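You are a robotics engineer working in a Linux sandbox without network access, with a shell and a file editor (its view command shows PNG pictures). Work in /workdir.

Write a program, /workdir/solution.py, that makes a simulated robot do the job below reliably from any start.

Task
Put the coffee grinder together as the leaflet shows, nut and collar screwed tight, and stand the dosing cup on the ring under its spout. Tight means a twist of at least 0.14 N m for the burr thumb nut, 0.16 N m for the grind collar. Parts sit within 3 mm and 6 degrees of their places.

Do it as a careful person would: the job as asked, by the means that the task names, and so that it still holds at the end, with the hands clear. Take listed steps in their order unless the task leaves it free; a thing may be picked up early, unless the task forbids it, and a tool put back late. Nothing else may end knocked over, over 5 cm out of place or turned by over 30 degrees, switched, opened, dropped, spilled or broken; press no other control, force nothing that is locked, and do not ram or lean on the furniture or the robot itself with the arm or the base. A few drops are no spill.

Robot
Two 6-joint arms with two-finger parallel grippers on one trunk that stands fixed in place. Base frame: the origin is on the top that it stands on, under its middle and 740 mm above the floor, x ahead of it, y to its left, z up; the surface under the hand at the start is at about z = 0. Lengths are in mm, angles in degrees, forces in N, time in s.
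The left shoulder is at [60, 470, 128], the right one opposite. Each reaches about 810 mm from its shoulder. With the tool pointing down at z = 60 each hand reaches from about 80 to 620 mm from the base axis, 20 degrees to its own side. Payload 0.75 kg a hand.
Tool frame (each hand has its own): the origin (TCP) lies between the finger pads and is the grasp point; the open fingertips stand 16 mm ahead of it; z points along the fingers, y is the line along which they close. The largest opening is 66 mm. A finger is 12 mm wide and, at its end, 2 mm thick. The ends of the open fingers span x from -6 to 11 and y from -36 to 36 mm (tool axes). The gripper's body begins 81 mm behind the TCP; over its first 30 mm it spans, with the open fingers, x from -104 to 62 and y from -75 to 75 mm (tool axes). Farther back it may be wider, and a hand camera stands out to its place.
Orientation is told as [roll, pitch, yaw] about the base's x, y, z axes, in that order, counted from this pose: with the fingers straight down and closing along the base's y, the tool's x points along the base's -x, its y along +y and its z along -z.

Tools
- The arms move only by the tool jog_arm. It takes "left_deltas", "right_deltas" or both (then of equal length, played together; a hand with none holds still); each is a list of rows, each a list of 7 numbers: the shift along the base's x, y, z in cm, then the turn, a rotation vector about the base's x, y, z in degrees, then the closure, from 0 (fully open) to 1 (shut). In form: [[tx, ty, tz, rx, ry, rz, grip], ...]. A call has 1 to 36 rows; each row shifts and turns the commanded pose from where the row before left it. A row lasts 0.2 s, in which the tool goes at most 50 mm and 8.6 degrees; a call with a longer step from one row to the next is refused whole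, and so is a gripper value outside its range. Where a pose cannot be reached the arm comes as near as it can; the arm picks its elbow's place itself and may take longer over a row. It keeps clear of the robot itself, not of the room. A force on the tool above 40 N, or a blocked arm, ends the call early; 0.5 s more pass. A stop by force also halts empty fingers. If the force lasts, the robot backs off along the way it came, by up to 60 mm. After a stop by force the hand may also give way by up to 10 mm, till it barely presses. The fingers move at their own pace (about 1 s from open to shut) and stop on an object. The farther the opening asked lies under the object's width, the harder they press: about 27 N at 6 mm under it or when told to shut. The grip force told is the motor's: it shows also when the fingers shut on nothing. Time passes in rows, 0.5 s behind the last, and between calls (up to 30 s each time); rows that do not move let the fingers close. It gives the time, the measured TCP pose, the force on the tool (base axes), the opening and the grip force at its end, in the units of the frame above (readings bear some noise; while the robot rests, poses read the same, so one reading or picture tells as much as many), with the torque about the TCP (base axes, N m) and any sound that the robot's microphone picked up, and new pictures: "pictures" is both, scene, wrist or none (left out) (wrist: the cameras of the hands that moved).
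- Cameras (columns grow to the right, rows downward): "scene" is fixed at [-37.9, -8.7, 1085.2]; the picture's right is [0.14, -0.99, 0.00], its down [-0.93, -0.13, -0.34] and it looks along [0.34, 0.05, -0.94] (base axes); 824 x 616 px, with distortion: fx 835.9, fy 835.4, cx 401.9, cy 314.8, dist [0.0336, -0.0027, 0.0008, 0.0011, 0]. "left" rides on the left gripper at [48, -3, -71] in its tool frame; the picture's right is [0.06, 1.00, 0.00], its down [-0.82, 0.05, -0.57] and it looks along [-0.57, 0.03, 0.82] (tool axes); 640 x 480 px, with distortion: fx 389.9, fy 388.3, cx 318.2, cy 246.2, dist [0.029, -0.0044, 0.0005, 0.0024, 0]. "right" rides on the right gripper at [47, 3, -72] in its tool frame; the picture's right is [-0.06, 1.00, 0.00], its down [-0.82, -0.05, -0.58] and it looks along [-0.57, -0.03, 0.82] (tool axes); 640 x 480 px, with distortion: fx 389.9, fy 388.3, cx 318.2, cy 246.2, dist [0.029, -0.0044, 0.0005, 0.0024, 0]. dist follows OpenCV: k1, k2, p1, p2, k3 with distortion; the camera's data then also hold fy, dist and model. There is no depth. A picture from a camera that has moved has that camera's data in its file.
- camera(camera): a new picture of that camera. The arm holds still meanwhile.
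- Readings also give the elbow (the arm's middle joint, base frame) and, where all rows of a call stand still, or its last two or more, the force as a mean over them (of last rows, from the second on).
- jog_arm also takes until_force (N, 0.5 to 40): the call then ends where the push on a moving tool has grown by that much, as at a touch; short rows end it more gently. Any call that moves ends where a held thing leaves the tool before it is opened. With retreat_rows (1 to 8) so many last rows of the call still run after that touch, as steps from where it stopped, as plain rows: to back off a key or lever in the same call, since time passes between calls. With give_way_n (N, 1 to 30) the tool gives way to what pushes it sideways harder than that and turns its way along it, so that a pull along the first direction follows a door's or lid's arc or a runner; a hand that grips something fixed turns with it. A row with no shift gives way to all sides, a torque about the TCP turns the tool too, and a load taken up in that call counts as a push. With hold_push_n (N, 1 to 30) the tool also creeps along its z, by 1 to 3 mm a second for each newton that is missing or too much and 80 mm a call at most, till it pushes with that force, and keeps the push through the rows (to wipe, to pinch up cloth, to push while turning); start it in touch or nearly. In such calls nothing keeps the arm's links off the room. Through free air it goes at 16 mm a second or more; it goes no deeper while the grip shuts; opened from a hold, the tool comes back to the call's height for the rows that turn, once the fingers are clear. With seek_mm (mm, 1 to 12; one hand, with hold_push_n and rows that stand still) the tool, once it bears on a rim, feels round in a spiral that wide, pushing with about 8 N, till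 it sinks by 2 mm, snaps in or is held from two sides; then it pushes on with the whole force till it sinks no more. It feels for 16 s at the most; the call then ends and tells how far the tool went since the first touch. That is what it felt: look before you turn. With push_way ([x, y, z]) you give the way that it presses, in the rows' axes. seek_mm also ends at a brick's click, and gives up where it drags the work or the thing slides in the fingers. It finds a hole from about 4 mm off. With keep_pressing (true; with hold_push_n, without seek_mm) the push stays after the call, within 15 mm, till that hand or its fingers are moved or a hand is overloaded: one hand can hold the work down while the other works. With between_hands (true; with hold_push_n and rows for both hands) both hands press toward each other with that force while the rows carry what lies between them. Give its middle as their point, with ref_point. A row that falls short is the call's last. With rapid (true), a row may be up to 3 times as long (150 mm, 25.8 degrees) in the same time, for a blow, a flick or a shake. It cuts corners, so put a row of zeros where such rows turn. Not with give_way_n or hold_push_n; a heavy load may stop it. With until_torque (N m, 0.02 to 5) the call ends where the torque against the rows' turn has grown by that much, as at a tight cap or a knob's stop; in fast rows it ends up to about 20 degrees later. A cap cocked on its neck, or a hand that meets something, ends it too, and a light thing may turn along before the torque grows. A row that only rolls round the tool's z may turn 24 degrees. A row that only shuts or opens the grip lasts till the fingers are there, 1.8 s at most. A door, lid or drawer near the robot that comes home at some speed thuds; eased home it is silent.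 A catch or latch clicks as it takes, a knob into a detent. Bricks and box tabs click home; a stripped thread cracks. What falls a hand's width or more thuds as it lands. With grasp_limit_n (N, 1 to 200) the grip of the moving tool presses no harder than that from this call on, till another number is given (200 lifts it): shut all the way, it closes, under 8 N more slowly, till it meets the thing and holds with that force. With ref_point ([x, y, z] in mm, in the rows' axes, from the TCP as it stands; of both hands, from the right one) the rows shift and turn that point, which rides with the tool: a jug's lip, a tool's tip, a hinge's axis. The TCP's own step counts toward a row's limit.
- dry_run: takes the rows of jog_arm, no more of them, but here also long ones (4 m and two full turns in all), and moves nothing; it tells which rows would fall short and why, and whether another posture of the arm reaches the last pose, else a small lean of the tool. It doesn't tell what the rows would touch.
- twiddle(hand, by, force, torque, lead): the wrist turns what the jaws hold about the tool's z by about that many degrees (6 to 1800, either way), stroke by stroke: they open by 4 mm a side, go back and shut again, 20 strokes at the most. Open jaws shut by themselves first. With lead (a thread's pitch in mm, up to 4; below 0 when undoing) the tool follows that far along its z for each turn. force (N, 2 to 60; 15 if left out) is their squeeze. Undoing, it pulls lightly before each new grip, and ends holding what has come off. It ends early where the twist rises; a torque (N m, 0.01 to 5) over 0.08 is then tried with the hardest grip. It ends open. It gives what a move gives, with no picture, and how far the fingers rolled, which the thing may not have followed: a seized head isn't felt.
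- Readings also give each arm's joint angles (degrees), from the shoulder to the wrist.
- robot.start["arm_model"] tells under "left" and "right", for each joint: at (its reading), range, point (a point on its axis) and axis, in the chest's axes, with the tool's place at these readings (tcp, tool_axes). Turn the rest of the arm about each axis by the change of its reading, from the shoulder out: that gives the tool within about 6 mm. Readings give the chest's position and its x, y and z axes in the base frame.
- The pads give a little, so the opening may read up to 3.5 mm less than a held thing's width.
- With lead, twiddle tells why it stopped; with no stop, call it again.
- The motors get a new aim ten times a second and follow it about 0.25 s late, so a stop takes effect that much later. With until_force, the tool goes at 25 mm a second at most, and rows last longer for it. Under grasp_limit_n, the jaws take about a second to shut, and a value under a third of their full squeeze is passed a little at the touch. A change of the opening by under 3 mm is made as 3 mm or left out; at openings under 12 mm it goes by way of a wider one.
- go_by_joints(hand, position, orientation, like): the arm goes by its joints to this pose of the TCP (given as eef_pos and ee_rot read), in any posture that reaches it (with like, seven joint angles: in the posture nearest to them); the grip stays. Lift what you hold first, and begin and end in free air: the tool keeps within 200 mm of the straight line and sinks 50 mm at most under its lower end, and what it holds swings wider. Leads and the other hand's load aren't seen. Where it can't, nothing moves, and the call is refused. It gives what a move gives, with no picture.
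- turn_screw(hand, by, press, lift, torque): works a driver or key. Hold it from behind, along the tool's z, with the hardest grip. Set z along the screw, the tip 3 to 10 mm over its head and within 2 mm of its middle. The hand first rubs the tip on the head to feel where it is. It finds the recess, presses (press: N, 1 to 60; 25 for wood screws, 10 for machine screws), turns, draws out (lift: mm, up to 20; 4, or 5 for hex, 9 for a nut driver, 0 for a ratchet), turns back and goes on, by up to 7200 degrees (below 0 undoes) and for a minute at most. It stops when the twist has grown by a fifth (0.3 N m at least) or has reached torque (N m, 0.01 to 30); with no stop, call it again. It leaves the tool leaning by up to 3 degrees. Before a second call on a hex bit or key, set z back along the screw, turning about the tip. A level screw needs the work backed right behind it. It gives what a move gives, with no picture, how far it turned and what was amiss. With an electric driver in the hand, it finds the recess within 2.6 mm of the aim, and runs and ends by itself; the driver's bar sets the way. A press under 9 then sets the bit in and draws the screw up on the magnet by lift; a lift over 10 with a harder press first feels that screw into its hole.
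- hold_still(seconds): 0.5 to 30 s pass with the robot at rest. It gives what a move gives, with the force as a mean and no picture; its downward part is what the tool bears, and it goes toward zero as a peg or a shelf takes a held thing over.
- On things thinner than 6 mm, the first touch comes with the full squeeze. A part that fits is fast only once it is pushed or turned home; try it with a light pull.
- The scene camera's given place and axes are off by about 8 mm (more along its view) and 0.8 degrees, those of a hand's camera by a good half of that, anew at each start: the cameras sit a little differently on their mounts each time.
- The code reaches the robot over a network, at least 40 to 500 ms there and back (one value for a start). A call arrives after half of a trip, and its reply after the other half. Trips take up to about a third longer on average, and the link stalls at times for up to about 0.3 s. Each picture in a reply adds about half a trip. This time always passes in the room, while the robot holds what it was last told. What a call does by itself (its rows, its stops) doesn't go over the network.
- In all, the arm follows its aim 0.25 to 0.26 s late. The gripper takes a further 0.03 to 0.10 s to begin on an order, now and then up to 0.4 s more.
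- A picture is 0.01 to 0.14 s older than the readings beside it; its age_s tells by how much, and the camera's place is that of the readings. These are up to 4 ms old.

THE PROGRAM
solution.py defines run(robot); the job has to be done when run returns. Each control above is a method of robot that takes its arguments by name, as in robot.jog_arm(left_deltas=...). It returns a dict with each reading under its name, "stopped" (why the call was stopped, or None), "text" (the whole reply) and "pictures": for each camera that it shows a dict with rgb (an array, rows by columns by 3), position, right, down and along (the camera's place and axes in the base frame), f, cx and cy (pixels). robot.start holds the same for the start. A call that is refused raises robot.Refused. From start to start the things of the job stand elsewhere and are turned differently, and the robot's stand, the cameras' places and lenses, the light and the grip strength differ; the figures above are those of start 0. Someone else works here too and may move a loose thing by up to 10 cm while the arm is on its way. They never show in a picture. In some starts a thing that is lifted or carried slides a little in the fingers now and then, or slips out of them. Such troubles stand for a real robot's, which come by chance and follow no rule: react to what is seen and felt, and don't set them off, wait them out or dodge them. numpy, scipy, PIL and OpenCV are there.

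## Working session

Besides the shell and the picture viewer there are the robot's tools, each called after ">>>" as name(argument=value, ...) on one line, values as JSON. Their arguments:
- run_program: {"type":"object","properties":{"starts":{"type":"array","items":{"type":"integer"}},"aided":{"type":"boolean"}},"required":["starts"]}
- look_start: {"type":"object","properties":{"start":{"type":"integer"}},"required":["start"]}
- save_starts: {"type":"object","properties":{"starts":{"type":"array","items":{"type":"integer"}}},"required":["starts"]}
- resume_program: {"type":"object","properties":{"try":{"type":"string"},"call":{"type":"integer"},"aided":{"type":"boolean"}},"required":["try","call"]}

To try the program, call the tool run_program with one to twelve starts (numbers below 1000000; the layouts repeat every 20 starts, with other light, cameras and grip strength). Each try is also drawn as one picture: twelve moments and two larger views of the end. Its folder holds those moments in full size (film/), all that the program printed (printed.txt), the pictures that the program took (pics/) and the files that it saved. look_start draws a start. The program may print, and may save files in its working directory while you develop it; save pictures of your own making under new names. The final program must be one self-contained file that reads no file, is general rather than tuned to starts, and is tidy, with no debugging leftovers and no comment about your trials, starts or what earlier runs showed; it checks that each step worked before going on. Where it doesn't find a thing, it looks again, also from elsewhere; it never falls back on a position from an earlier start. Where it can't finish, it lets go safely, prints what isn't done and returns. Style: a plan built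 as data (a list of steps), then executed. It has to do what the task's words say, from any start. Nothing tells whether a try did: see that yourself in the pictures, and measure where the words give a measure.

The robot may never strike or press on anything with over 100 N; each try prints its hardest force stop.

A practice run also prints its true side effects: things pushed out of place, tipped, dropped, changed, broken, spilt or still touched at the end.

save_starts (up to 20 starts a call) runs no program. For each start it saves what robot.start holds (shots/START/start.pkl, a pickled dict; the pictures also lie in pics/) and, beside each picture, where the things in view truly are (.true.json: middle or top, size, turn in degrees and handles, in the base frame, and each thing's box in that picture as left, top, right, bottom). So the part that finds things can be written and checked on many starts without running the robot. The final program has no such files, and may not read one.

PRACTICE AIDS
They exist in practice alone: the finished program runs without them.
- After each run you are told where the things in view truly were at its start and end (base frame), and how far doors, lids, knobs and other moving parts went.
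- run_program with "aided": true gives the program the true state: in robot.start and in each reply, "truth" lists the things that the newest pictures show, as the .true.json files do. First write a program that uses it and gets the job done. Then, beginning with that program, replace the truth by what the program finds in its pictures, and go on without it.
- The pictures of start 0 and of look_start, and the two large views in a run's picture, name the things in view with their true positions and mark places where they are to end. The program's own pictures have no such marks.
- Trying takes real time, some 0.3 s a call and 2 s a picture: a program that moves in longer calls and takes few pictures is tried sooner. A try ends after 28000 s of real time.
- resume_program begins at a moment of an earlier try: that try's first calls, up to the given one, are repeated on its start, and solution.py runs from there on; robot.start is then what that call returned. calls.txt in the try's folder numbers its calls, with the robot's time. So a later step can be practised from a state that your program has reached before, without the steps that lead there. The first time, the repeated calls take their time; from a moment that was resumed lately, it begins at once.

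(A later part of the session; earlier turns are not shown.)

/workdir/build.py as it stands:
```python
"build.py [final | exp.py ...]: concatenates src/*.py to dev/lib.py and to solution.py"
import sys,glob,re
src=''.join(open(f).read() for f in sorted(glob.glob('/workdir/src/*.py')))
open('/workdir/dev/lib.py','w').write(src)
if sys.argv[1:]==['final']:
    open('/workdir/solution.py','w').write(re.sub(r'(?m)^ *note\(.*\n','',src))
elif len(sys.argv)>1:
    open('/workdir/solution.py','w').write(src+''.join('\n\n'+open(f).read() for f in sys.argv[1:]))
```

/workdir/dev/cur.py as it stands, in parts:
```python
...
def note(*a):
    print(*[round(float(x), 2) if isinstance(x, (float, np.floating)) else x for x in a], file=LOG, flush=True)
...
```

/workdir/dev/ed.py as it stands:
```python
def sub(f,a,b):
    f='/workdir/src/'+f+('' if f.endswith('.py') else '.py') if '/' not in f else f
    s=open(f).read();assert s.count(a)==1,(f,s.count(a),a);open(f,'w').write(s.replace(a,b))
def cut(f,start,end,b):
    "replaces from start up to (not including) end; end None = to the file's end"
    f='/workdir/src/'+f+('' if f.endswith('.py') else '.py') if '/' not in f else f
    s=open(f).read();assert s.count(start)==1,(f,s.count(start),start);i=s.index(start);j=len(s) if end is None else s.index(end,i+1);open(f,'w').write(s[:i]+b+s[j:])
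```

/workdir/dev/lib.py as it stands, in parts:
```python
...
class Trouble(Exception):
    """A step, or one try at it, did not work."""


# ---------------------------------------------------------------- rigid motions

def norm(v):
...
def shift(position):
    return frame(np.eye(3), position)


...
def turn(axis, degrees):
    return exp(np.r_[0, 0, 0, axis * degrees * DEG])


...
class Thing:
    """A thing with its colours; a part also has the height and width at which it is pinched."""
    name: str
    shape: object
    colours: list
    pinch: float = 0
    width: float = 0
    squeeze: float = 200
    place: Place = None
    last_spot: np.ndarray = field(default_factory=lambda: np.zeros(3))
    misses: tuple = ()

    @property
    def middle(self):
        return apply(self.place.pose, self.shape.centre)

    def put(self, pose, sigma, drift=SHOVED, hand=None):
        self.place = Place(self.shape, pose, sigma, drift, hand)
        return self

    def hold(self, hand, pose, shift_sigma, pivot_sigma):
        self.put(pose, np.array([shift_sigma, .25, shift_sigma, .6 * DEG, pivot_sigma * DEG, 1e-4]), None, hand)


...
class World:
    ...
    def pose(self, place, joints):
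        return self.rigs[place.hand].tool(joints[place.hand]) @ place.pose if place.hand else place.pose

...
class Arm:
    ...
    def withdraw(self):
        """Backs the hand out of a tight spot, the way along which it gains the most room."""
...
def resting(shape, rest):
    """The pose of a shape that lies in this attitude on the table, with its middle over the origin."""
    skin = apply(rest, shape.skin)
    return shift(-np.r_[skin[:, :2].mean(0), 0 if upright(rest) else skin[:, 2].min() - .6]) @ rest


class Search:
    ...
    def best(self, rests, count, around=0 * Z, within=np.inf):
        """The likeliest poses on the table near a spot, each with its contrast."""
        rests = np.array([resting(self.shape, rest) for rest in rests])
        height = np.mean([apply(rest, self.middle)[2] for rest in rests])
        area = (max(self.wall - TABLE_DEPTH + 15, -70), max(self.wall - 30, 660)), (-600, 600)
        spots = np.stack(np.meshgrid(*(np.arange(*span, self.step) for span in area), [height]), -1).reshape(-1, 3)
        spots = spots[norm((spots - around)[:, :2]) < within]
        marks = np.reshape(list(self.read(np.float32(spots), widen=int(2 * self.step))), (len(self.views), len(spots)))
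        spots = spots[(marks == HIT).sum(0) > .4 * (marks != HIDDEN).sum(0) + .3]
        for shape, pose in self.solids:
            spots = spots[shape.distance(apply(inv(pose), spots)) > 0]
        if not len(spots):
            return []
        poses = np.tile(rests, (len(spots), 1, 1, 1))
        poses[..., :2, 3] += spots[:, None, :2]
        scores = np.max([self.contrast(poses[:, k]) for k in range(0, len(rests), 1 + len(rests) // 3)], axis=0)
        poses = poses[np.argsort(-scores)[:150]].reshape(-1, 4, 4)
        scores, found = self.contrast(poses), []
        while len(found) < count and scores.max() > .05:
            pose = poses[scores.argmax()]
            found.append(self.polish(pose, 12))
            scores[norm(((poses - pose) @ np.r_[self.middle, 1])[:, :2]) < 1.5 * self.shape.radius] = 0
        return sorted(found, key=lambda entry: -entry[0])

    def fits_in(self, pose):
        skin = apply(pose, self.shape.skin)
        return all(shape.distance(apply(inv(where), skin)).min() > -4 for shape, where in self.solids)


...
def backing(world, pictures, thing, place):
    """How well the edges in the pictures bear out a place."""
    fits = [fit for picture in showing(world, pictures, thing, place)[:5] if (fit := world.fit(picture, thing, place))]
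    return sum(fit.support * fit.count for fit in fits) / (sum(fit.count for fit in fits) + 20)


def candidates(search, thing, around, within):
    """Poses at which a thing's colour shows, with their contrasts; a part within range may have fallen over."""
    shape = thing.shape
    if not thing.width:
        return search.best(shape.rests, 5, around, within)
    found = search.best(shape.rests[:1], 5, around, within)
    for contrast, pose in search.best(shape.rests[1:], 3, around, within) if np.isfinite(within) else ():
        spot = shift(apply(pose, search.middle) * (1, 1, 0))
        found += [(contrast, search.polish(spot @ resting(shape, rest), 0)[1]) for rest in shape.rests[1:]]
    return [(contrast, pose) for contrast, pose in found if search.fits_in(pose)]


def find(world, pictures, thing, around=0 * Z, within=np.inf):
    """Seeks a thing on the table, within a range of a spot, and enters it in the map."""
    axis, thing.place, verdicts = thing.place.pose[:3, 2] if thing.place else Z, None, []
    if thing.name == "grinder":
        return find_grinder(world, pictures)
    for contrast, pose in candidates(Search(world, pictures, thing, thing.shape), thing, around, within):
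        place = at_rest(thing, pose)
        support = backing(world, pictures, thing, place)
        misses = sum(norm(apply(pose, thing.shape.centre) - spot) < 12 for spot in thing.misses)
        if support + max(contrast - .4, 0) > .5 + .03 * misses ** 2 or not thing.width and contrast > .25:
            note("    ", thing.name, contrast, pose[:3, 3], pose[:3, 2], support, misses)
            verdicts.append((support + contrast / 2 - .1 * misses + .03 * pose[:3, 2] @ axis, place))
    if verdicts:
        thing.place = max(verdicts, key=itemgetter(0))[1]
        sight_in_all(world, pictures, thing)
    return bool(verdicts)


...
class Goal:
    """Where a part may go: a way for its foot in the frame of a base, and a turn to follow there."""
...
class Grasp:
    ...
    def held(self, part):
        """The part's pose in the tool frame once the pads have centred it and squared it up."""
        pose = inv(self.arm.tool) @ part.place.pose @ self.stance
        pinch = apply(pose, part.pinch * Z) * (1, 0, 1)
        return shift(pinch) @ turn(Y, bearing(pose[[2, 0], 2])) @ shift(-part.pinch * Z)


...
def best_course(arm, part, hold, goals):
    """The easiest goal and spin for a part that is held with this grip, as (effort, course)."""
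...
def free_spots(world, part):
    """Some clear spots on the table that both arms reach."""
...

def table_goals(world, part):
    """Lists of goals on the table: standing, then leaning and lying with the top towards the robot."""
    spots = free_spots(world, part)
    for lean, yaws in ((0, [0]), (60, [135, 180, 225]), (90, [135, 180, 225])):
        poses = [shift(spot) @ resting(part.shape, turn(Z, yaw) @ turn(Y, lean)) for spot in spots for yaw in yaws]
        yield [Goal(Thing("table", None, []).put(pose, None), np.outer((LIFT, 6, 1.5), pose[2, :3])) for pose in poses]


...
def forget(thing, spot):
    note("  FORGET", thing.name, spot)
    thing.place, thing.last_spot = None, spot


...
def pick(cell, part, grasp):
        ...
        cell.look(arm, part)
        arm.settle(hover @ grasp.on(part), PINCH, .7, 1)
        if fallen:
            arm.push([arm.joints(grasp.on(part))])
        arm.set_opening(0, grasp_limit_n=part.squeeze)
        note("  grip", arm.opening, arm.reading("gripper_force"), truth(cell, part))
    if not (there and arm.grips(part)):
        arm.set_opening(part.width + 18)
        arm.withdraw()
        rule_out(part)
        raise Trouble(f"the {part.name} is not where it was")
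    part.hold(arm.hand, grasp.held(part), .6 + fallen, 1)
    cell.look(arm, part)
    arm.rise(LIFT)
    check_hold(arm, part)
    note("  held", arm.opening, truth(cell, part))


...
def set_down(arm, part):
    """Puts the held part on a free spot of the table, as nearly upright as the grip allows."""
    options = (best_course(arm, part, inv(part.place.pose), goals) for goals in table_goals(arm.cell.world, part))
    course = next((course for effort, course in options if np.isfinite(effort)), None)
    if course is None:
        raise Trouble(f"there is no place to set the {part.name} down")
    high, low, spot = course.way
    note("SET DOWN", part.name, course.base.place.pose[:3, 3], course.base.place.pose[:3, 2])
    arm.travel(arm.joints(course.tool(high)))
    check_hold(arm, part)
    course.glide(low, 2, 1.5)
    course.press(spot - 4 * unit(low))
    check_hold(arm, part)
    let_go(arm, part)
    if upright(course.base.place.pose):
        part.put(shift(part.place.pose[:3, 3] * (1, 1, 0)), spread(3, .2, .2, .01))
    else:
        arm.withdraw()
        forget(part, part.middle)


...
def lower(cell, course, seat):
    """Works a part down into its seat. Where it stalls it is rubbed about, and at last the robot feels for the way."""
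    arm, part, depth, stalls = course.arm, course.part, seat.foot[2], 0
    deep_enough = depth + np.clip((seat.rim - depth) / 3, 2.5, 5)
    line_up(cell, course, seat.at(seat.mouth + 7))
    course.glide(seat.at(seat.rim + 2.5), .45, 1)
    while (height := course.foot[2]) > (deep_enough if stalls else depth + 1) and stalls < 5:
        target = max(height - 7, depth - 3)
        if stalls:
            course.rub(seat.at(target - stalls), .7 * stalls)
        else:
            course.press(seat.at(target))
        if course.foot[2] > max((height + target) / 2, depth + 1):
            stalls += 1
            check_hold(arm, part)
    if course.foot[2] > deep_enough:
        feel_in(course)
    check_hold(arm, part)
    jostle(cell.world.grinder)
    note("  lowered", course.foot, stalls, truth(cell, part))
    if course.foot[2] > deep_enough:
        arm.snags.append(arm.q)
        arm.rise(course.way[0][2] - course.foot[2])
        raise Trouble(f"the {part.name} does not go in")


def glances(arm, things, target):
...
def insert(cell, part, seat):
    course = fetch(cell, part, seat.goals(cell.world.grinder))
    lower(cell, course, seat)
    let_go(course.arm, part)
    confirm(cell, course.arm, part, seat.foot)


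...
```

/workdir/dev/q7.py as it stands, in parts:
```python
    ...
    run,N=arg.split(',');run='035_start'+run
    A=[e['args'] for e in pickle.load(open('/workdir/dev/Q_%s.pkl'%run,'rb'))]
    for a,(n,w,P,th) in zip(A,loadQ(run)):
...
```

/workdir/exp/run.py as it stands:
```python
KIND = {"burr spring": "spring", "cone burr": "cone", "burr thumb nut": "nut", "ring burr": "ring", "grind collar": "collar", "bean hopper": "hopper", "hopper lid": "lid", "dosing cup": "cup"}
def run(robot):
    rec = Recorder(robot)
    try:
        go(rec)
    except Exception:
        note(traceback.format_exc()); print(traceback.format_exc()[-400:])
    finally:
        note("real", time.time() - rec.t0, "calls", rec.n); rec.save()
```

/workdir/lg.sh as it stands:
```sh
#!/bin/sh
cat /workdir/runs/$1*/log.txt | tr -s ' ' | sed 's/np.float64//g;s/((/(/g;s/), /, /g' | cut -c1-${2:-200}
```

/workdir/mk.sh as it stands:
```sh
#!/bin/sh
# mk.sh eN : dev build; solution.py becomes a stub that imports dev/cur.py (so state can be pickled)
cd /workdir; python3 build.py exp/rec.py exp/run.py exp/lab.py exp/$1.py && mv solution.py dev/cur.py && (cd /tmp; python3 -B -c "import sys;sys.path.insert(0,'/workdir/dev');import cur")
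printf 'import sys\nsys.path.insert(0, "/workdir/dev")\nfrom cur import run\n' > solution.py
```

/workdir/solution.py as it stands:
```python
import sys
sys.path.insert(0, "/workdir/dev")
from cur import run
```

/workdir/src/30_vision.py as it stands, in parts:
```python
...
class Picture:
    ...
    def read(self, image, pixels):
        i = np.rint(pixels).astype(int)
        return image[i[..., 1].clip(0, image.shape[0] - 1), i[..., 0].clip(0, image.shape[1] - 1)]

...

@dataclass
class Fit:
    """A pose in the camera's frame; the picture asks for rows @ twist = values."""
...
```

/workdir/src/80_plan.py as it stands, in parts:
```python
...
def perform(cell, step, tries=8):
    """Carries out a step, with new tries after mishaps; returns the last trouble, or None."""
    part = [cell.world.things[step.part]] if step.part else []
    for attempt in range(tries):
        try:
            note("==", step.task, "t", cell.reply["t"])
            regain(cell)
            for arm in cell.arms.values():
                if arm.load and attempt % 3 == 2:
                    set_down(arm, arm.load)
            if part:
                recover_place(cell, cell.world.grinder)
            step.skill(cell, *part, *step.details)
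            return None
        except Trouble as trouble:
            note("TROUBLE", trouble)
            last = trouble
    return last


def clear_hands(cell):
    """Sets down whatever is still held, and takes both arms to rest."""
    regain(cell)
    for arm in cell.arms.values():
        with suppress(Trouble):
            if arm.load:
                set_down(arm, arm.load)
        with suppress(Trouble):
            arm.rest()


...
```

```bash
cd /workdir; python3 - <<'E'
import sys;sys.path.insert(0,'/workdir/dev')
from ed import *
cut('60_planning','def table_goals(','@dataclass\nclass Stroke','''def table_goal(pose):
    return Goal(Thing("table", None, []).put(pose, None), np.outer((LIFT, 6, 1.5), pose[2, :3]))


def table_goals(world, part):
    """Lists of goals on the table: standing, then leaning and lying with the top towards the robot."""
    spots = free_spots(world, part)
    for lean, yaws in ((0, [0]), (60, [120, 180, 240]), (90, [120, 180, 240])):
        yield [table_goal(shift(spot) @ resting(part.shape, turn(Z, yaw) @ turn(Y, lean)))
               for spot in spots for yaw in yaws]


''')
sub('70_skills','''    """Puts the held part on a free spot of the table, as nearly upright as the grip allows."""
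    options = (best_course(arm, part, inv(part.place.pose), goals) for goals in table_goals(arm.cell.world, part))
''','''    """Puts the held part on a free spot of the table, as nearly upright as the grip allows, or else back."""
    choices = *table_goals(arm.cell.world, part), [table_goal(part.taken_from)]
    options = (best_course(arm, part, inv(part.place.pose), goals) for goals in choices)
''')
sub('70_skills','''    else:
        arm.withdraw()
        forget(part, part.middle)
''','''    else:
        arm.snags.append(arm.q)
        arm.withdraw()
        forget(part, part.middle)
''')
sub('70_skills','''    part.hold(arm.hand, grasp.held(part)''','''    part.taken_from = part.place.pose @ grasp.stance
    part.hold(arm.hand, grasp.held(part)''')
sub('40_world','''    misses: tuple = ()
''','''    taken_from: np.ndarray = None
    misses: tuple = ()
''')
sub('55_finding','(-600, 600)','(-650, 650)')
sub('55_finding','''    return [(contrast, pose) for contrast, pose in found if search.fits_in(pose)]''','''    return [(contrast, pose) for contrast, pose in found if search.fits_in(pose)]''')
E
grep -n "FOUND\|^ \(cone\|thumb\|ring\|collar\|hopper\|lid\|cup\|spring\) " runs/038_start83/log.txt | head -0
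python3 - <<'E'
import re,glob,numpy as np
# contrast of the chosen candidates in the first map of all runs
L=[]
for d in sorted(glob.glob('/workdir/runs/038*')):
    t=open(d+'/log.txt').read();t=t[:t.index('MAP')]
    for m in re.finditer(r'^ +([a-z ]+\d?) (\S+) \[[^\]]*\] \[[^\]]*\] (\S+) (\d+)',t,re.M):L.append((m[1],float(m[2]),float(m[3])))
for n in sorted({l[0] for l in L}):print(n,[(c,s) for k,c,s in L if k==n][:12])
E
```

```text
collar [(0.52, 0.75), (0.41, 0.77), (0.57, 0.73), (0.48, 0.76), (0.55, 0.76), (0.48, 0.74)]
cone burr [(0.56, 0.8), (0.64, 0.76), (0.35, 0.53), (0.6, 0.78), (0.57, 0.78), (0.53, 0.8), (0.56, 0.78)]
cup [(0.41, 0.71), (0.37, 0.76), (0.46, 0.7), (0.4, 0.7), (0.43, 0.67), (0.42, 0.71)]
hopper [(0.47, 0.7), (0.4, 0.71), (0.44, 0.65), (0.45, 0.7), (0.43, 0.68), (0.43, 0.67)]
leaflet [(0.66, 0.83), (0.66, 0.78), (0.65, 0.85), (0.64, 0.8), (0.33, 0.11), (0.61, 0.85), (0.65, 0.84)]
lid [(0.55, 0.74), (0.47, 0.73), (0.53, 0.7), (0.47, 0.7), (0.48, 0.7), (0.57, 0.72)]
ring burr [(0.3, 0.78), (0.4, 0.8), (0.38, 0.75), (0.34, 0.8), (0.27, 0.81), (0.43, 0.74)]
spring 1 [(0.54, 0.69), (0.53, 0.7), (0.47, 0.71), (0.58, 0.69), (0.57, 0.65), (0.54, 0.68), (0.58, 0.69), (0.55, 0.59), (0.54, 0.71), (0.12, 0.54), (0.5, 0.71), (0.49, 0.68)]
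spring 2 [(0.52, 0.67), (0.48, 0.71), (0.17, 0.53), (0.56, 0.66), (0.54, 0.71), (0.57, 0.69), (0.55, 0.59), (0.17, 0.54), (0.5, 0.68), (0.42, 0.69), (0.58, 0.61), (0.46, 0.63)]
spring 3 [(0.51, 0.7), (0.17, 0.53), (0.58, 0.65), (0.54, 0.6), (0.16, 0.54), (0.44, 0.69), (0.45, 0.63), (0.52, 0.61)]
spring block [(0.64, 0.78), (0.68, 0.79), (0.69, 0.81), (0.69, 0.8), (0.67, 0.8), (0.68, 0.78)]
thumb nut [(0.52, 0.68), (0.47, 0.79), (0.51, 0.78), (0.5, 0.79), (0.47, 0.79), (0.51, 0.78)]
```

```bash
cd /workdir; python3 - <<'E'
import sys;sys.path.insert(0,'/workdir/dev')
from ed import *
sub('55_finding','''        support = backing(world, pictures, thing, place)
''','''        merit = backing(world, pictures, thing, place) + contrast / 2
''')
sub('55_finding','if support + max(contrast - .4, 0) > .5 + .03 * misses ** 2 or','if merit > .68 + .03 * misses ** 2 or')
sub('55_finding','pose[:3, 2], support, misses)','pose[:3, 2], merit, misses)')
sub('55_finding','(support + contrast / 2 - .1 * misses','(merit - .1 * misses')
sub('10_geometry','''    """A step, or one try at it, did not work."""
''','''    """A step, or one try at it, did not work."""


MISHAPS = Trouble, ValueError, cv2.error
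''')
sub('80_plan','except Trouble as trouble:','except MISHAPS as trouble:')
sub('80_plan','note("TROUBLE", trouble)','note("TROUBLE", trouble, "" if isinstance(trouble, Trouble) else traceback.format_exc())')
s=open('/workdir/src/80_plan.py').read().replace('suppress(Trouble)','suppress(*MISHAPS)');open('/workdir/src/80_plan.py','w').write(s)
E
cat > dev/lint.py <<'E'
import ast,re,sys
src=open('/workdir/solution.py').read();T=ast.parse(src)
words=re.findall(r'\w+',src);from collections import Counter;C=Counter(words)
for n in ast.walk(T):
    if isinstance(n,(ast.Import,ast.ImportFrom)):
        for a in n.names:
            if C[a.asname or a.name]<2:print('unused import',a.name)
    if isinstance(n,(ast.FunctionDef,ast.ClassDef)) and C[n.name]<2:print('unused def',n.name)
    if isinstance(n,ast.FunctionDef):
        st={x.id for x in ast.walk(n) if isinstance(x,ast.Name) and isinstance(x.ctx,ast.Store)}|{a.arg for a in n.args.args}
        ld={x.id for x in ast.walk(n) if isinstance(x,ast.Name) and isinstance(x.ctx,ast.Load)}
        for v in st-ld-{'_','self'}:print('unused',v,'in',n.name,n.lineno)
    if isinstance(n,ast.Name) and isinstance(n.ctx,ast.Store) and C[n.id]<2 and n.id!='_':print('once',n.id,n.lineno)
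    if isinstance(n,ast.Attribute) and isinstance(n.ctx,ast.Store) and C[n.attr]<2:print('attr once',n.attr,n.lineno)
for i,l in enumerate(src.split('\n'),1):
    if len(l)>120 or l!=l.rstrip():print('line',i,len(l))
E
python3 build.py final; python3 dev/lint.py; python3 -B -c "import solution"
```

```text
unused eye in edges 250
unused eye in edges 375
```

```bash
cd /workdir; cp solution.py dev/final_a.py; ./mk.sh all; cp dev/cur.py dev/cur39.py; tail -3 runs/038_start85/calls.txt | cut -c1-300; ls runs/038_start85
```

```text
1567 2749.4 s jog_arm
1568 2751.3 s jog_arm
1569 2757.2 s jog_arm
calls.txt
dcollar.pkl
dconeburr.pkl
dcup.pkl
dhopper.pkl
dlid.pkl
dringburr.pkl
dspring1.pkl
dspring2.pkl
dspring3.pkl
dthumbnut.pkl
film
film.png
log.pkl
log.txt
pics
printed.txt
solution.py
```

>>> run_program(starts=[100,101,102,103,104,105,106,110,113,114,115,117])

```text
start 100: the program ran to its end; ended at 2032 s after 1207 calls; force stops 0; side effects: none; picture: runs/039_start100/film.png
truly, at the start (base frame, mm): coffee grinder middle [281.0, -39.0, 85.0], turned -88.0 degrees; burr spring middle [383.0, 88.0, 13.0], turned 110.0 degrees; burr spring middle [274.0, 100.0, 13.0], turned 157.0 degrees; burr spring middle [311.0, 175.0, 13.0], turned 147.0 degrees; cone burr middle [140.0, 113.0, 17.0], turned 33.0 degrees; ring burr middle [229.0, 424.0, 15.0], turned -87.0 degrees; bean hopper middle [499.0, -72.0, 34.0], turned 159.0 degrees; hopper lid middle [399.0, -363.0, 14.0], turned 127.0 degrees; dosing cup middle [483.0, -216.0, 29.0], turned 134.0 degrees; burr thumb nut middle [245.0, 135.0, 8.0], turned -128.0 degrees; grind collar middle [274.0, -246.0, 26.0], turned -84.0 degrees; spring block middle [370.0, 225.0, 8.0],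 turned -90.0 degrees; grinder leaflet middle [567.0, 273.0, 133.0], turned -100.0 degrees
truly, at the end (base frame, mm): coffee grinder middle [281.0, -40.0, 85.0], turned -88.0 degrees; bean hopper middle [309.0, -39.0, 211.0], turned 177.0 degrees; dosing cup middle [217.0, -42.0, 39.0], turned 111.0 degrees; grind collar middle [309.0, -39.0, 163.0], turned -57.0 degrees; spring block middle [370.0, 225.0, 8.0], turned -90.0 degrees; grinder leaflet middle [567.0, 273.0, 133.0], turned -100.0 degrees
done

start 101: the program ran to its end; ended at 2024 s after 1107 calls; force stops 0; side effects: none; picture: runs/039_start101/film.png
truly, at the start (base frame, mm): coffee grinder middle [305.0, -6.0, 85.0], turned -28.0 degrees; burr spring middle [294.0, 322.0, 13.0], turned -25.0 degrees; burr spring middle [272.0, 194.0, 13.0], turned -6.0 degrees; burr spring middle [136.0, 216.0, 13.0], turned 62.0 degrees; cone burr middle [161.0, 25.0, 17.0], turned -107.0 degrees; ring burr middle [52.0, 301.0, 15.0], turned 162.0 degrees; bean hopper middle [313.0, -330.0, 34.0], turned 167.0 degrees; hopper lid middle [258.0, -241.0, 14.0], turned -22.0 degrees; dosing cup middle [130.0, -288.0, 29.0], turned -30.0 degrees; burr thumb nut middle [384.0, 170.0, 8.0], turned 177.0 degrees; grind collar middle [498.0, -146.0, 26.0], turned -133.0 degrees; spring block middle [320.0, 225.0, 8.0], turned -90.0 degrees; grinder leaflet middle [551.0, 272.0, 133.0], turned -86.0 degrees
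truly, at the end (base frame, mm): coffee grinder middle [305.0, -6.0, 85.0], turned -28.0 degrees; bean hopper middle [319.0, 18.0, 211.0], turned -162.0 degrees; hopper lid middle [319.0, 18.0, 252.0], turned 82.0 degrees; dosing cup middle [276.0, -62.0, 39.0], turned 71.0 degrees; grind collar middle [319.0, 18.0, 163.0], turned -67.0 degrees; spring block middle [320.0, 225.0, 8.0], turned -90.0 degrees; grinder leaflet middle [551.0, 272.0, 133.0], turned -86.0 degrees
done

start 102: the program ran to its end; ended at 1662 s after 1030 calls; force stops 0; side effects: none; picture: runs/039_start102/film.png
truly, at the start (base frame, mm): coffee grinder middle [280.0, 3.0, 85.0], turned -84.0 degrees; burr spring middle [400.0, 246.0, 13.0], turned -124.0 degrees; burr spring middle [247.0, 252.0, 13.0], turned -135.0 degrees; burr spring middle [483.0, -44.0, 13.0], turned 105.0 degrees; cone burr middle [382.0, 175.0, 17.0], turned 143.0 degrees; ring burr middle [224.0, 176.0, 15.0], turned 127.0 degrees; bean hopper middle [180.0, -171.0, 34.0], turned 78.0 degrees; hopper lid middle [41.0, -290.0, 14.0], turned -1.0 degrees; dosing cup middle [78.0, -93.0, 29.0], turned -10.0 degrees; burr thumb nut middle [278.0, 465.0, 8.0], turned 140.0 degrees; grind collar middle [284.0, -370.0, 26.0], turned -22.0 degrees; spring block middle [320.0, 225.0, 8.0], turned -90.0 degrees; grinder leaflet middle [547.0, 327.0, 133.0], turned -91.0 degrees
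truly, at the end (base frame, mm): coffee grinder middle [280.0, 3.0, 85.0], turned -84.0 degrees; bean hopper middle [307.0, 6.0, 211.0], turned 73.0 degrees; hopper lid middle [307.0, 6.0, 252.0], turned 77.0 degrees; dosing cup middle [215.0, -3.0, 39.0], turned -87.0 degrees; grind collar middle [308.0, 6.0, 163.0], turned 46.0 degrees; spring block middle [320.0, 225.0, 8.0], turned -90.0 degrees; grinder leaflet middle [547.0, 327.0, 133.0], turned -91.0 degrees
done

start 103: the program ran to its end; ended at 2142 s after 1167 calls; force stops 0; side effects: none; picture: runs/039_start103/film.png
truly, at the start (base frame, mm): coffee grinder middle [284.0, -73.0, 85.0], turned 89.0 degrees; burr spring middle [201.0, 146.0, 13.0], turned -70.0 degrees; burr spring middle [313.0, 63.0, 13.0], turned -62.0 degrees; burr spring middle [427.0, -77.0, 13.0], turned 118.0 degrees; cone burr middle [346.0, 128.0, 17.0], turned -64.0 degrees; ring burr middle [268.0, 253.0, 15.0], turned 108.0 degrees; bean hopper middle [408.0, -328.0, 34.0], turned -88.0 degrees; hopper lid middle [198.0, -262.0, 14.0], turned -58.0 degrees; dosing cup middle [206.0, 87.0, 29.0], turned -11.0 degrees; burr thumb nut middle [279.0, 102.0, 8.0], turned -136.0 degrees; grind collar middle [515.0, -58.0, 26.0], turned -37.0 degrees; spring block middle [420.0, 225.0, 8.0], turned -90.0 degrees; grinder leaflet middle [656.0, 334.0, 133.0], turned -92.0 degrees
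truly, at the end (base frame, mm): coffee grinder middle [284.0, -73.0, 85.0], turned 88.0 degrees; bean hopper middle [256.0, -73.0, 211.0], turned -42.0 degrees; hopper lid middle [256.0, -73.0, 252.0], turned -48.0 degrees; dosing cup middle [349.0, -74.0, 39.0], turned 154.0 degrees; grind collar middle [256.0, -72.0, 163.0], turned -4.0 degrees; spring block middle [420.0, 225.0, 8.0], turned -90.0 degrees
done

start 104: the program ran to its end; ended at 1689 s after 1022 calls; force stops 0; side effects: none; picture: runs/039_start104/film.png
truly, at the start (base frame, mm): coffee grinder middle [201.0, 65.0, 85.0], turned 179.0 degrees; burr spring middle [-5.0, 256.0, 13.0], turned -105.0 degrees; burr spring middle [61.0, 224.0, 13.0], turned 119.0 degrees; burr spring middle [157.0, 210.0, 13.0], turned 74.0 degrees; cone burr middle [213.0, -146.0, 17.0], turned 89.0 degrees; ring burr middle [224.0, 423.0, 15.0], turned 59.0 degrees; bean hopper middle [284.0, -333.0, 34.0], turned 44.0 degrees; hopper lid middle [115.0, -217.0, 14.0], turned -100.0 degrees; dosing cup middle [123.0, -122.0, 29.0], turned 113.0 degrees; burr thumb nut middle [181.0, 354.0, 8.0], turned -63.0 degrees; grind collar middle [385.0, -203.0, 26.0], turned 163.0 degrees; grinder leaflet middle [494.0, 249.0, 133.0], turned -84.0 degrees; spring block middle [270.0, 275.0, 8.0], turned -90.0 degrees
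truly, at the end (base frame, mm): coffee grinder middle [201.0, 67.0, 85.0], turned 179.0 degrees; bean hopper middle [201.0, 40.0, 211.0], turned 86.0 degrees; hopper lid middle [200.0, 40.0, 252.0], turned -103.0 degrees; dosing cup middle [203.0, 130.0, 39.0], turned 52.0 degrees; grind collar middle [201.0, 39.0, 163.0], turned -131.0 degrees; spring block middle [270.0, 275.0, 8.0], turned -90.0 degrees; grinder leaflet middle [494.0, 249.0, 133.0], turned -84.0 degrees
done

start 105: the program ran to its end; ended at 2085 s after 1117 calls; force stops 0; side effects: none; picture: runs/039_start105/film.png
truly, at the start (base frame, mm): coffee grinder middle [307.0, 47.0, 85.0], turned -89.0 degrees; burr spring middle [470.0, 117.0, 13.0], turned 57.0 degrees; burr spring middle [501.0, 139.0, 13.0], turned 99.0 degrees; burr spring middle [344.0, 175.0, 13.0], turned -84.0 degrees; cone burr middle [291.0, 498.0, 17.0], turned 132.0 degrees; ring burr middle [393.0, 451.0, 15.0], turned -32.0 degrees; bean hopper middle [443.0, -147.0, 34.0], turned -16.0 degrees; hopper lid middle [433.0, -254.0, 14.0], turned 12.0 degrees; dosing cup middle [259.0, -266.0, 29.0], turned -135.0 degrees; burr thumb nut middle [480.0, 325.0, 8.0], turned -12.0 degrees; grind collar middle [484.0, -3.0, 26.0], turned -61.0 degrees; spring block middle [420.0, 275.0, 8.0], turned -90.0 degrees; grinder leaflet middle [632.0, 393.0, 133.0], turned -88.0 degrees
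truly, at the end (base frame, mm): coffee grinder middle [307.0, 48.0, 85.0], turned -89.0 degrees; bean hopper middle [335.0, 48.0, 211.0], turned 7.0 degrees; hopper lid middle [335.0, 48.0, 252.0], turned -29.0 degrees; dosing cup middle [243.0, 48.0, 39.0], turned -178.0 degrees; grind collar middle [335.0, 48.0, 163.0], turned -56.0 degrees; spring block middle [420.0, 275.0, 8.0], turned -90.0 degrees
done

start 106: the program ran to its end; ended at 1866 s after 1131 calls; force stops 0; side effects: none; picture: runs/039_start106/film.png
truly, at the start (base frame, mm): coffee grinder middle [326.0, -40.0, 85.0], turned -120.0 degrees; burr spring middle [453.0, 124.0, 13.0], turned 81.0 degrees; burr spring middle [411.0, 427.0, 13.0], turned 166.0 degrees; burr spring middle [497.0, 199.0, 13.0], turned -37.0 degrees; cone burr middle [171.0, 366.0, 17.0], turned 7.0 degrees; ring burr middle [272.0, 285.0, 15.0], turned -17.0 degrees; bean hopper middle [210.0, -383.0, 34.0], turned 22.0 degrees; dosing cup middle [547.0, -11.0, 29.0], turned 143.0 degrees; burr thumb nut middle [244.0, 159.0, 8.0], turned -89.0 degrees; grind collar middle [527.0, -135.0, 26.0], turned 174.0 degrees; spring block middle [420.0, 225.0, 8.0], turned -90.0 degrees; grinder leaflet middle [644.0, 327.0, 133.0], turned -86.0 degrees
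truly, at the end (base frame, mm): coffee grinder middle [326.0, -40.0, 85.0], turned -120.0 degrees; dosing cup middle [270.0, -7.0, 39.0], turned 166.0 degrees; grind collar middle [350.0, -54.0, 163.0], turned -150.0 degrees; spring block middle [420.0, 225.0, 8.0], turned -90.0 degrees
done

start 110: the program ran to its end; ended at 2019 s after 1083 calls; force stops 0; side effects: none; picture: runs/039_start110/film.png
truly, at the start (base frame, mm): coffee grinder middle [362.0, 50.0, 85.0], turned -90.0 degrees; burr spring middle [541.0, 65.0, 13.0], turned 61.0 degrees; burr spring middle [389.0, -56.0, 13.0], turned -175.0 degrees; burr spring middle [348.0, 169.0, 13.0], turned 47.0 degrees; cone burr middle [178.0, 98.0, 17.0], turned -175.0 degrees; ring burr middle [400.0, 471.0, 15.0], turned -56.0 degrees; bean hopper middle [193.0, -174.0, 34.0], turned -176.0 degrees; hopper lid middle [338.0, -152.0, 14.0], turned -56.0 degrees; dosing cup middle [366.0, -334.0, 29.0], turned -29.0 degrees; burr thumb nut middle [473.0, 248.0, 8.0], turned 154.0 degrees; grind collar middle [508.0, -81.0, 26.0], turned -9.0 degrees; spring block middle [420.0, 275.0, 8.0], turned -90.0 degrees
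truly, at the end (base frame, mm): coffee grinder middle [362.0, 49.0, 85.0], turned -90.0 degrees; bean hopper middle [390.0, 49.0, 211.0], turned -153.0 degrees; hopper lid middle [390.0, 50.0, 252.0], turned -38.0 degrees; dosing cup middle [297.0, 51.0, 39.0], turned -42.0 degrees; grind collar middle [390.0, 49.0, 163.0], turned 11.0 degrees; spring block middle [420.0, 275.0, 8.0], turned -90.0 degrees
done

start 113: the program ran to its end; ended at 2090 s after 1262 calls; force stops 0; side effects: none; picture: runs/039_start113/film.png
truly, at the start (base frame, mm): coffee grinder middle [502.0, -21.0, 85.0], turned 72.0 degrees; burr spring middle [326.0, 189.0, 13.0], turned -24.0 degrees; burr spring middle [236.0, 234.0, 13.0], turned -171.0 degrees; burr spring middle [254.0, 299.0, 13.0], turned -171.0 degrees; cone burr middle [434.0, 367.0, 17.0], turned 132.0 degrees; ring burr middle [266.0, 133.0, 15.0], turned 13.0 degrees; bean hopper middle [453.0, -193.0, 34.0], turned -118.0 degrees; hopper lid middle [422.0, -311.0, 14.0], turned -2.0 degrees; dosing cup middle [279.0, -88.0, 29.0], turned 111.0 degrees; burr thumb nut middle [352.0, 4.0, 8.0], turned 164.0 degrees; grind collar middle [197.0, -240.0, 26.0], turned -62.0 degrees; spring block middle [420.0, 225.0, 8.0], turned -90.0 degrees; grinder leaflet middle [650.0, 307.0, 133.0], turned -94.0 degrees
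truly, at the end (base frame, mm): coffee grinder middle [501.0, -27.0, 85.0], turned 70.0 degrees; bean hopper middle [475.0, -17.0, 211.0], turned -63.0 degrees; hopper lid middle [475.0, -17.0, 252.0], turned -58.0 degrees; dosing cup middle [561.0, -48.0, 39.0], turned 74.0 degrees; grind collar middle [474.0, -17.0, 163.0], turned -117.0 degrees; spring block middle [420.0, 225.0, 8.0], turned -90.0 degrees
done

start 114: the program ran to its end; ended at 2283 s after 1317 calls; force stops 1, the hardest at 40 N; side effects: none; picture: runs/039_start114/film.png
truly, at the start (base frame, mm): coffee grinder middle [488.0, -73.0, 85.0], turned 130.0 degrees; burr spring middle [293.0, 129.0, 13.0], turned -112.0 degrees; burr spring middle [501.0, 285.0, 13.0], turned -179.0 degrees; burr spring middle [350.0, 194.0, 13.0], turned 152.0 degrees; cone burr middle [511.0, 359.0, 17.0], turned 179.0 degrees; ring burr middle [132.0, 289.0, 15.0], turned 175.0 degrees; bean hopper middle [486.0, -375.0, 34.0], turned -147.0 degrees; hopper lid middle [537.0, -248.0, 14.0], turned -136.0 degrees; dosing cup middle [130.0, -211.0, 29.0], turned 93.0 degrees; burr thumb nut middle [259.0, 50.0, 8.0], turned -161.0 degrees; grind collar middle [198.0, -90.0, 26.0], turned -165.0 degrees; spring block middle [420.0, 225.0, 8.0], turned -90.0 degrees; grinder leaflet middle [648.0, 343.0, 133.0], turned -92.0 degrees
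truly, at the end (base frame, mm): coffee grinder middle [488.0, -73.0, 85.0], turned 130.0 degrees; bean hopper middle [467.0, -91.0, 211.0], turned -121.0 degrees; hopper lid middle [467.0, -91.0, 252.0], turned -128.0 degrees; dosing cup middle [539.0, -31.0, 39.0], turned 142.0 degrees; grind collar middle [467.0, -91.0, 163.0], turned -161.0 degrees; spring block middle [420.0, 225.0, 8.0], turned -90.0 degrees
done

start 115: the program ran to its end; ended at 2194 s after 1118 calls; force stops 0; side effects: none; picture: runs/039_start115/film.png
truly, at the start (base frame, mm): coffee grinder middle [241.0, -151.0, 85.0], turned -75.0 degrees; burr spring middle [314.0, 224.0, 13.0], turned -35.0 degrees; burr spring middle [342.0, 125.0, 13.0], turned 92.0 degrees; burr spring middle [356.0, 284.0, 13.0], turned -156.0 degrees; cone burr middle [170.0, 169.0, 17.0], turned 113.0 degrees; ring burr middle [458.0, 37.0, 15.0], turned -68.0 degrees; bean hopper middle [462.0, -235.0, 34.0], turned 96.0 degrees; hopper lid middle [230.0, -304.0, 14.0], turned -173.0 degrees; dosing cup middle [427.0, -135.0, 29.0], turned -180.0 degrees; burr thumb nut middle [351.0, 1.0, 8.0], turned 79.0 degrees; grind collar middle [335.0, -365.0, 26.0], turned -19.0 degrees; grinder leaflet middle [579.0, 310.0, 133.0], turned -91.0 degrees; spring block middle [420.0, 175.0, 8.0], turned -90.0 degrees
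truly, at the end (base frame, mm): coffee grinder middle [241.0, -150.0, 85.0], turned -75.0 degrees; bean hopper middle [268.0, -144.0, 211.0], turned 124.0 degrees; hopper lid middle [268.0, -144.0, 252.0], turned -164.0 degrees; dosing cup middle [179.0, -164.0, 39.0], turned 89.0 degrees; grind collar middle [268.0, -143.0, 163.0], turned 27.0 degrees; grinder leaflet middle [579.0, 310.0, 133.0], turned -91.0 degrees; spring block middle [420.0, 175.0, 8.0], turned -90.0 degrees
done

start 117: the program ran to its end; ended at 1994 s after 1158 calls; force stops 0; side effects: none; picture: runs/039_start117/film.png
truly, at the start (base frame, mm): coffee grinder middle [433.0, -40.0, 85.0], turned 12.0 degrees; burr spring middle [357.0, 222.0, 13.0], turned 0.0 degrees; burr spring middle [466.0, 166.0, 13.0], turned -117.0 degrees; burr spring middle [264.0, 103.0, 13.0], turned 127.0 degrees; cone burr middle [388.0, 332.0, 17.0], turned 73.0 degrees; ring burr middle [252.0, 418.0, 15.0], turned 48.0 degrees; bean hopper middle [366.0, -218.0, 34.0], turned -133.0 degrees; hopper lid middle [253.0, -57.0, 14.0], turned 5.0 degrees; dosing cup middle [603.0, -169.0, 29.0], turned -115.0 degrees; burr thumb nut middle [311.0, 198.0, 8.0], turned 145.0 degrees; grind collar middle [373.0, -345.0, 26.0], turned -94.0 degrees; spring block middle [420.0, 225.0, 8.0], turned -90.0 degrees; grinder leaflet middle [620.0, 361.0, 133.0], turned -82.0 degrees
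truly, at the end (base frame, mm): coffee grinder middle [443.0, -40.0, 85.0], turned 16.0 degrees; bean hopper middle [436.0, -14.0, 211.0], turned -118.0 degrees; hopper lid middle [436.0, -14.0, 252.0], turned 55.0 degrees; dosing cup middle [463.0, -102.0, 39.0], turned -41.0 degrees; grind collar middle [436.0, -14.0, 163.0], turned -107.0 degrees; spring block middle [420.0, 225.0, 8.0], turned -90.0 degrees
done
```

```bash
cd /workdir; ls; cat build.py; cat ev.sh; ./ev.sh 039 | head -100
```

```text
build.py
dev
ev.sh
exp
exp_old
lf.sh
lg.sh
log.txt
mk.sh
pics
runs
shots
solution.py
src
src_s3
src_s4
src_s5
src_s6
src_s7
src_s8
start0
"build.py [final | exp.py ...]: concatenates src/*.py to dev/lib.py and to solution.py"
import sys,glob,re
src=''.join(open(f).read() for f in sorted(glob.glob('/workdir/src/*.py')))
open('/workdir/dev/lib.py','w').write(src)
if sys.argv[1:]==['final']:
    open('/workdir/solution.py','w').write(re.sub(r'(?m)^ *note\(.*\n','',src))
elif len(sys.argv)>1:
    open('/workdir/solution.py','w').write(src+''.join('\n\n'+open(f).read() for f in sys.argv[1:]))
#!/bin/sh
# ev.sh RUN: the unusual events of each start
for d in /workdir/runs/$1*; do r=$(basename $d); echo "#### $r $(grep -m1 ' grip ' $d/log.txt | cut -c1-18) $(tail -1 $d/log.txt | cut -c1-40)"; ./lg.sh $r ${2:-150} | grep "TROUBLE\|DROP\|FOUND\|FORGET\|SLID\|STOP\|seek ->\|^ moved\|BITE\|STROKE\|SET DOWN\|REFUSED\|Error\|Traceback" | sed 's/\["\(left\|right\) joints.*//;s/, .stopped in.*//' ; done
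#### 039_start100   grip 8.7 21.8  real 2660.11 calls 1207
 moved [ 1.14 -1.67 0. -0. -0. 0.05]
 FORGET spring 3 [558.7 649.97 12.9 ]
TROUBLE the spring 3 is not where it was 
 FOUND spring 3 [380.98 87.57 12.9 ] [-0. 0. 1.] 
 FORGET cone burr [137.47 111.08 17.01]
TROUBLE the cone burr is not where it was 
 FOUND cone burr [144.84 190.85 17.09] [-0. 0. 1.] 
STROKE right 0.0 280
 BITE [-0.02 -0.03 0.02 0.13 0.12 0.15 0.11 0.14 0.06]
 BITE [0.13 0.11 0.13 0.06 0.05 0.07 0.12 0.2 ]
 BITE [0.15 0.13 0.08 0.13 0.04 0.07 0.11]
 SLID collar [ 0.1 0. -0.1 -1.4] 0.74 0.52
STROKE right 0.0 280
 BITE [0.19 0.19 0.24]
 BITE [0.29]
 moved [ 0.33 0.31 -0. 0. 0. 1.72]
 SLID cup [ 0.9 0. -0.3 -0.8] 0.83 0.59
 SLID cup [-0.1 -0.05 0.1 1.6 ] 0.77 0.36
#### 039_start101   grip 8.6 20.6  real 2687.1 calls 1107
 moved [ 1.48 -4.3 0. 0. 0. -0.01]
STROKE left 10.0 184
 BITE [ 0.02 0.01 -0.01 0.06 0.1 0.11 0.14 0.17 0.16]
 BITE [ 0.16 0.09 0.03 -0.01 0. 0.04 0.11 0.16 0.15]
 BITE [ 0.13 0.13 0.03 0.06 0.07 -0.06 0.12 0.12 0.15]
 SLID ring burr [ 0. 0. 0.1 -2. ] 0.59 0.41
 FORGET collar [ 493.32 -149.82 25.62]
TROUBLE the collar is not where it was 
 FOUND collar [ 545.8 -160.45 25.77] [0.01 0. 1. ] 
SET DOWN collar [ 495. -120. 0.] [0. 0. 1.]
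 SLID collar [-0.1 0.05 -0.1 2.2 ] 0.61 0.17
 SLID collar [-0.2 0.1 -0.5 -1.4] 0.46 0.34
STROKE left 10.0 160
 BITE [0.17 0.21 0.3 ]
 BITE [0.13 0.21 0.27]
SET DOWN hopper [ 495. -105. 0.] [0. 0. 1.]
 moved [-0.64 -1.38 -0. -0. -0. -0.34]
 moved [-0.05 0.12 -0. 0. 0. -0.02]
 SLID cup [ 0.8 -0.05 -0.2 0.6 ] 0.54 0.36
 SLID cup [0.1 0.05 0. 1.6 ] 0.63 0.06
#### 039_start102   grip 8.4 33.2  real 2305.07 calls 1030
TROUBLE the left hand does not get to the spot 
STROKE left 10.0 168
 BITE [-0.01 0.03 0.09 0.12 0.05 0.05 0.13 0.16 0.17]
 BITE [0.13 0.19 0.17 0.17 0.17]
 BITE [0.12 0.18 0.24 0.22]
STROKE left 20.0 168
 BITE [0.14 0.19 0.25]
 BITE [0.25 0.23 0.28]
 SLID hopper [ 0.5 -0.3 0.8 1.2] 0.13 -0.06
 SLID cup [ 0.1 0. -0. -0.4] 0.85 0.68
 SLID cup [-0.1 0. 0.2 1.6] 0.69 0.3
#### 039_start103   grip 8.8 19.9  real 2831.46 calls 1167
 SLID spring 2 [-0. 0.05 0.9 1.8 ] 0.61 -0.05
STROKE right 0.0 280
 BITE [0.05 0.06 0.06 0.09 0.05 0.1 0.1 0.13 0.19]
 BITE [0.12 0.1 0.07 0.07 0.05 0.09 0.14 0.09]
 BITE [0.1 0.08 0.12 0.05 0.03 0.08 0.13 0.19]
SET DOWN ring burr [330. 75. 0.] [0. 0. 1.]
 SLID collar [ 0.2 0.05 -4.9 1.4 ] 0.71 0.01
 SLID collar [ 0.2 0.2 -0.7 -1.4] 0.6 0.44
STROKE right 0.0 280
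 BITE [0.14 0.22 0.24]
 BITE [0.21 0.28]
#### 039_start104   grip 8.6 28.3  real 2280.34 calls 1022
 SLID spring 3 [-0.1 0.05 -0.1 2.4 ] 0.56 0.39
 SLID thumb nut [ 0.1 0.05 -1.3 0.2 ] 0.42 0.1
STROKE left 0.0 280
 BITE [-0.03 -0.02 -0.02 0.07 0.06 0.2 0.19 0.17 0.2 ]
 BITE [0.09 0.23 0.23 0.16]
 BITE [0.14 0.2 0.24 0.17]
 SLID ring burr [-0.2 0. 0.3 1.6] 0.65 0.46
STROKE left 0.0 280
 BITE [0.17 0.2 0.26]
 BITE [0.26 0.29]
 SLID cup [ 2.5 0.25 -1. 0. ] 0.61 0.33
 moved [-0.56 1.7 0. -0. -0. 0.32]
 SLID cup [-0. 0.1 0.2 1.4] 0.57 0.02
#### 039_start105   grip 8.7 33.4  real 2777.72 calls 1117
STROKE left 0.0 280
 BITE [-0.01 0.03 0. 0.03 0.04 0.14 0.14 0.2 0.23]
 BITE [0.31]
 BITE [0.29]
 FORGET ring burr [386.61 450.11 14.79]
TROUBLE the ring burr is not where it was 
 FOUND ring burr [461.19 421.1 14.89] [0. 0. 1.] 
 SLID collar [-0.1 -0.05 -0.1 -0.8 ] 0.6 0.5
STROKE left 0.0 280
 BITE [0.18 0.21 0.25]
 BITE [0.27 0.29]
 SLID lid [ 0.9 0. 0.3 -3.2] 0.39 0.25
 moved [0.05 0.09 0. 0. 0. 1.15]
 SLID cup [-0.7 0.05 0.1 0. ] 0.88 0.69
#### 039_start106   grip 8.4 30.8  real 2587.56 calls 1131
 SLID spring 2 [-0. -0.05 -1.3 0. ] 0.7 -0.35
STROKE right 0.0 280
 BITE [-0.01 0.03 0.04 0.15 0.13 0.08 0.1 0.14 0.2 ]
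 BITE [0.15 0.18 0.13 0.15 0.24]
 BITE [0.16 0.11 0.08 0.12 0.22]
 SLID collar [ 0. 0. -0.1 1.6] 0.66 0.38
```

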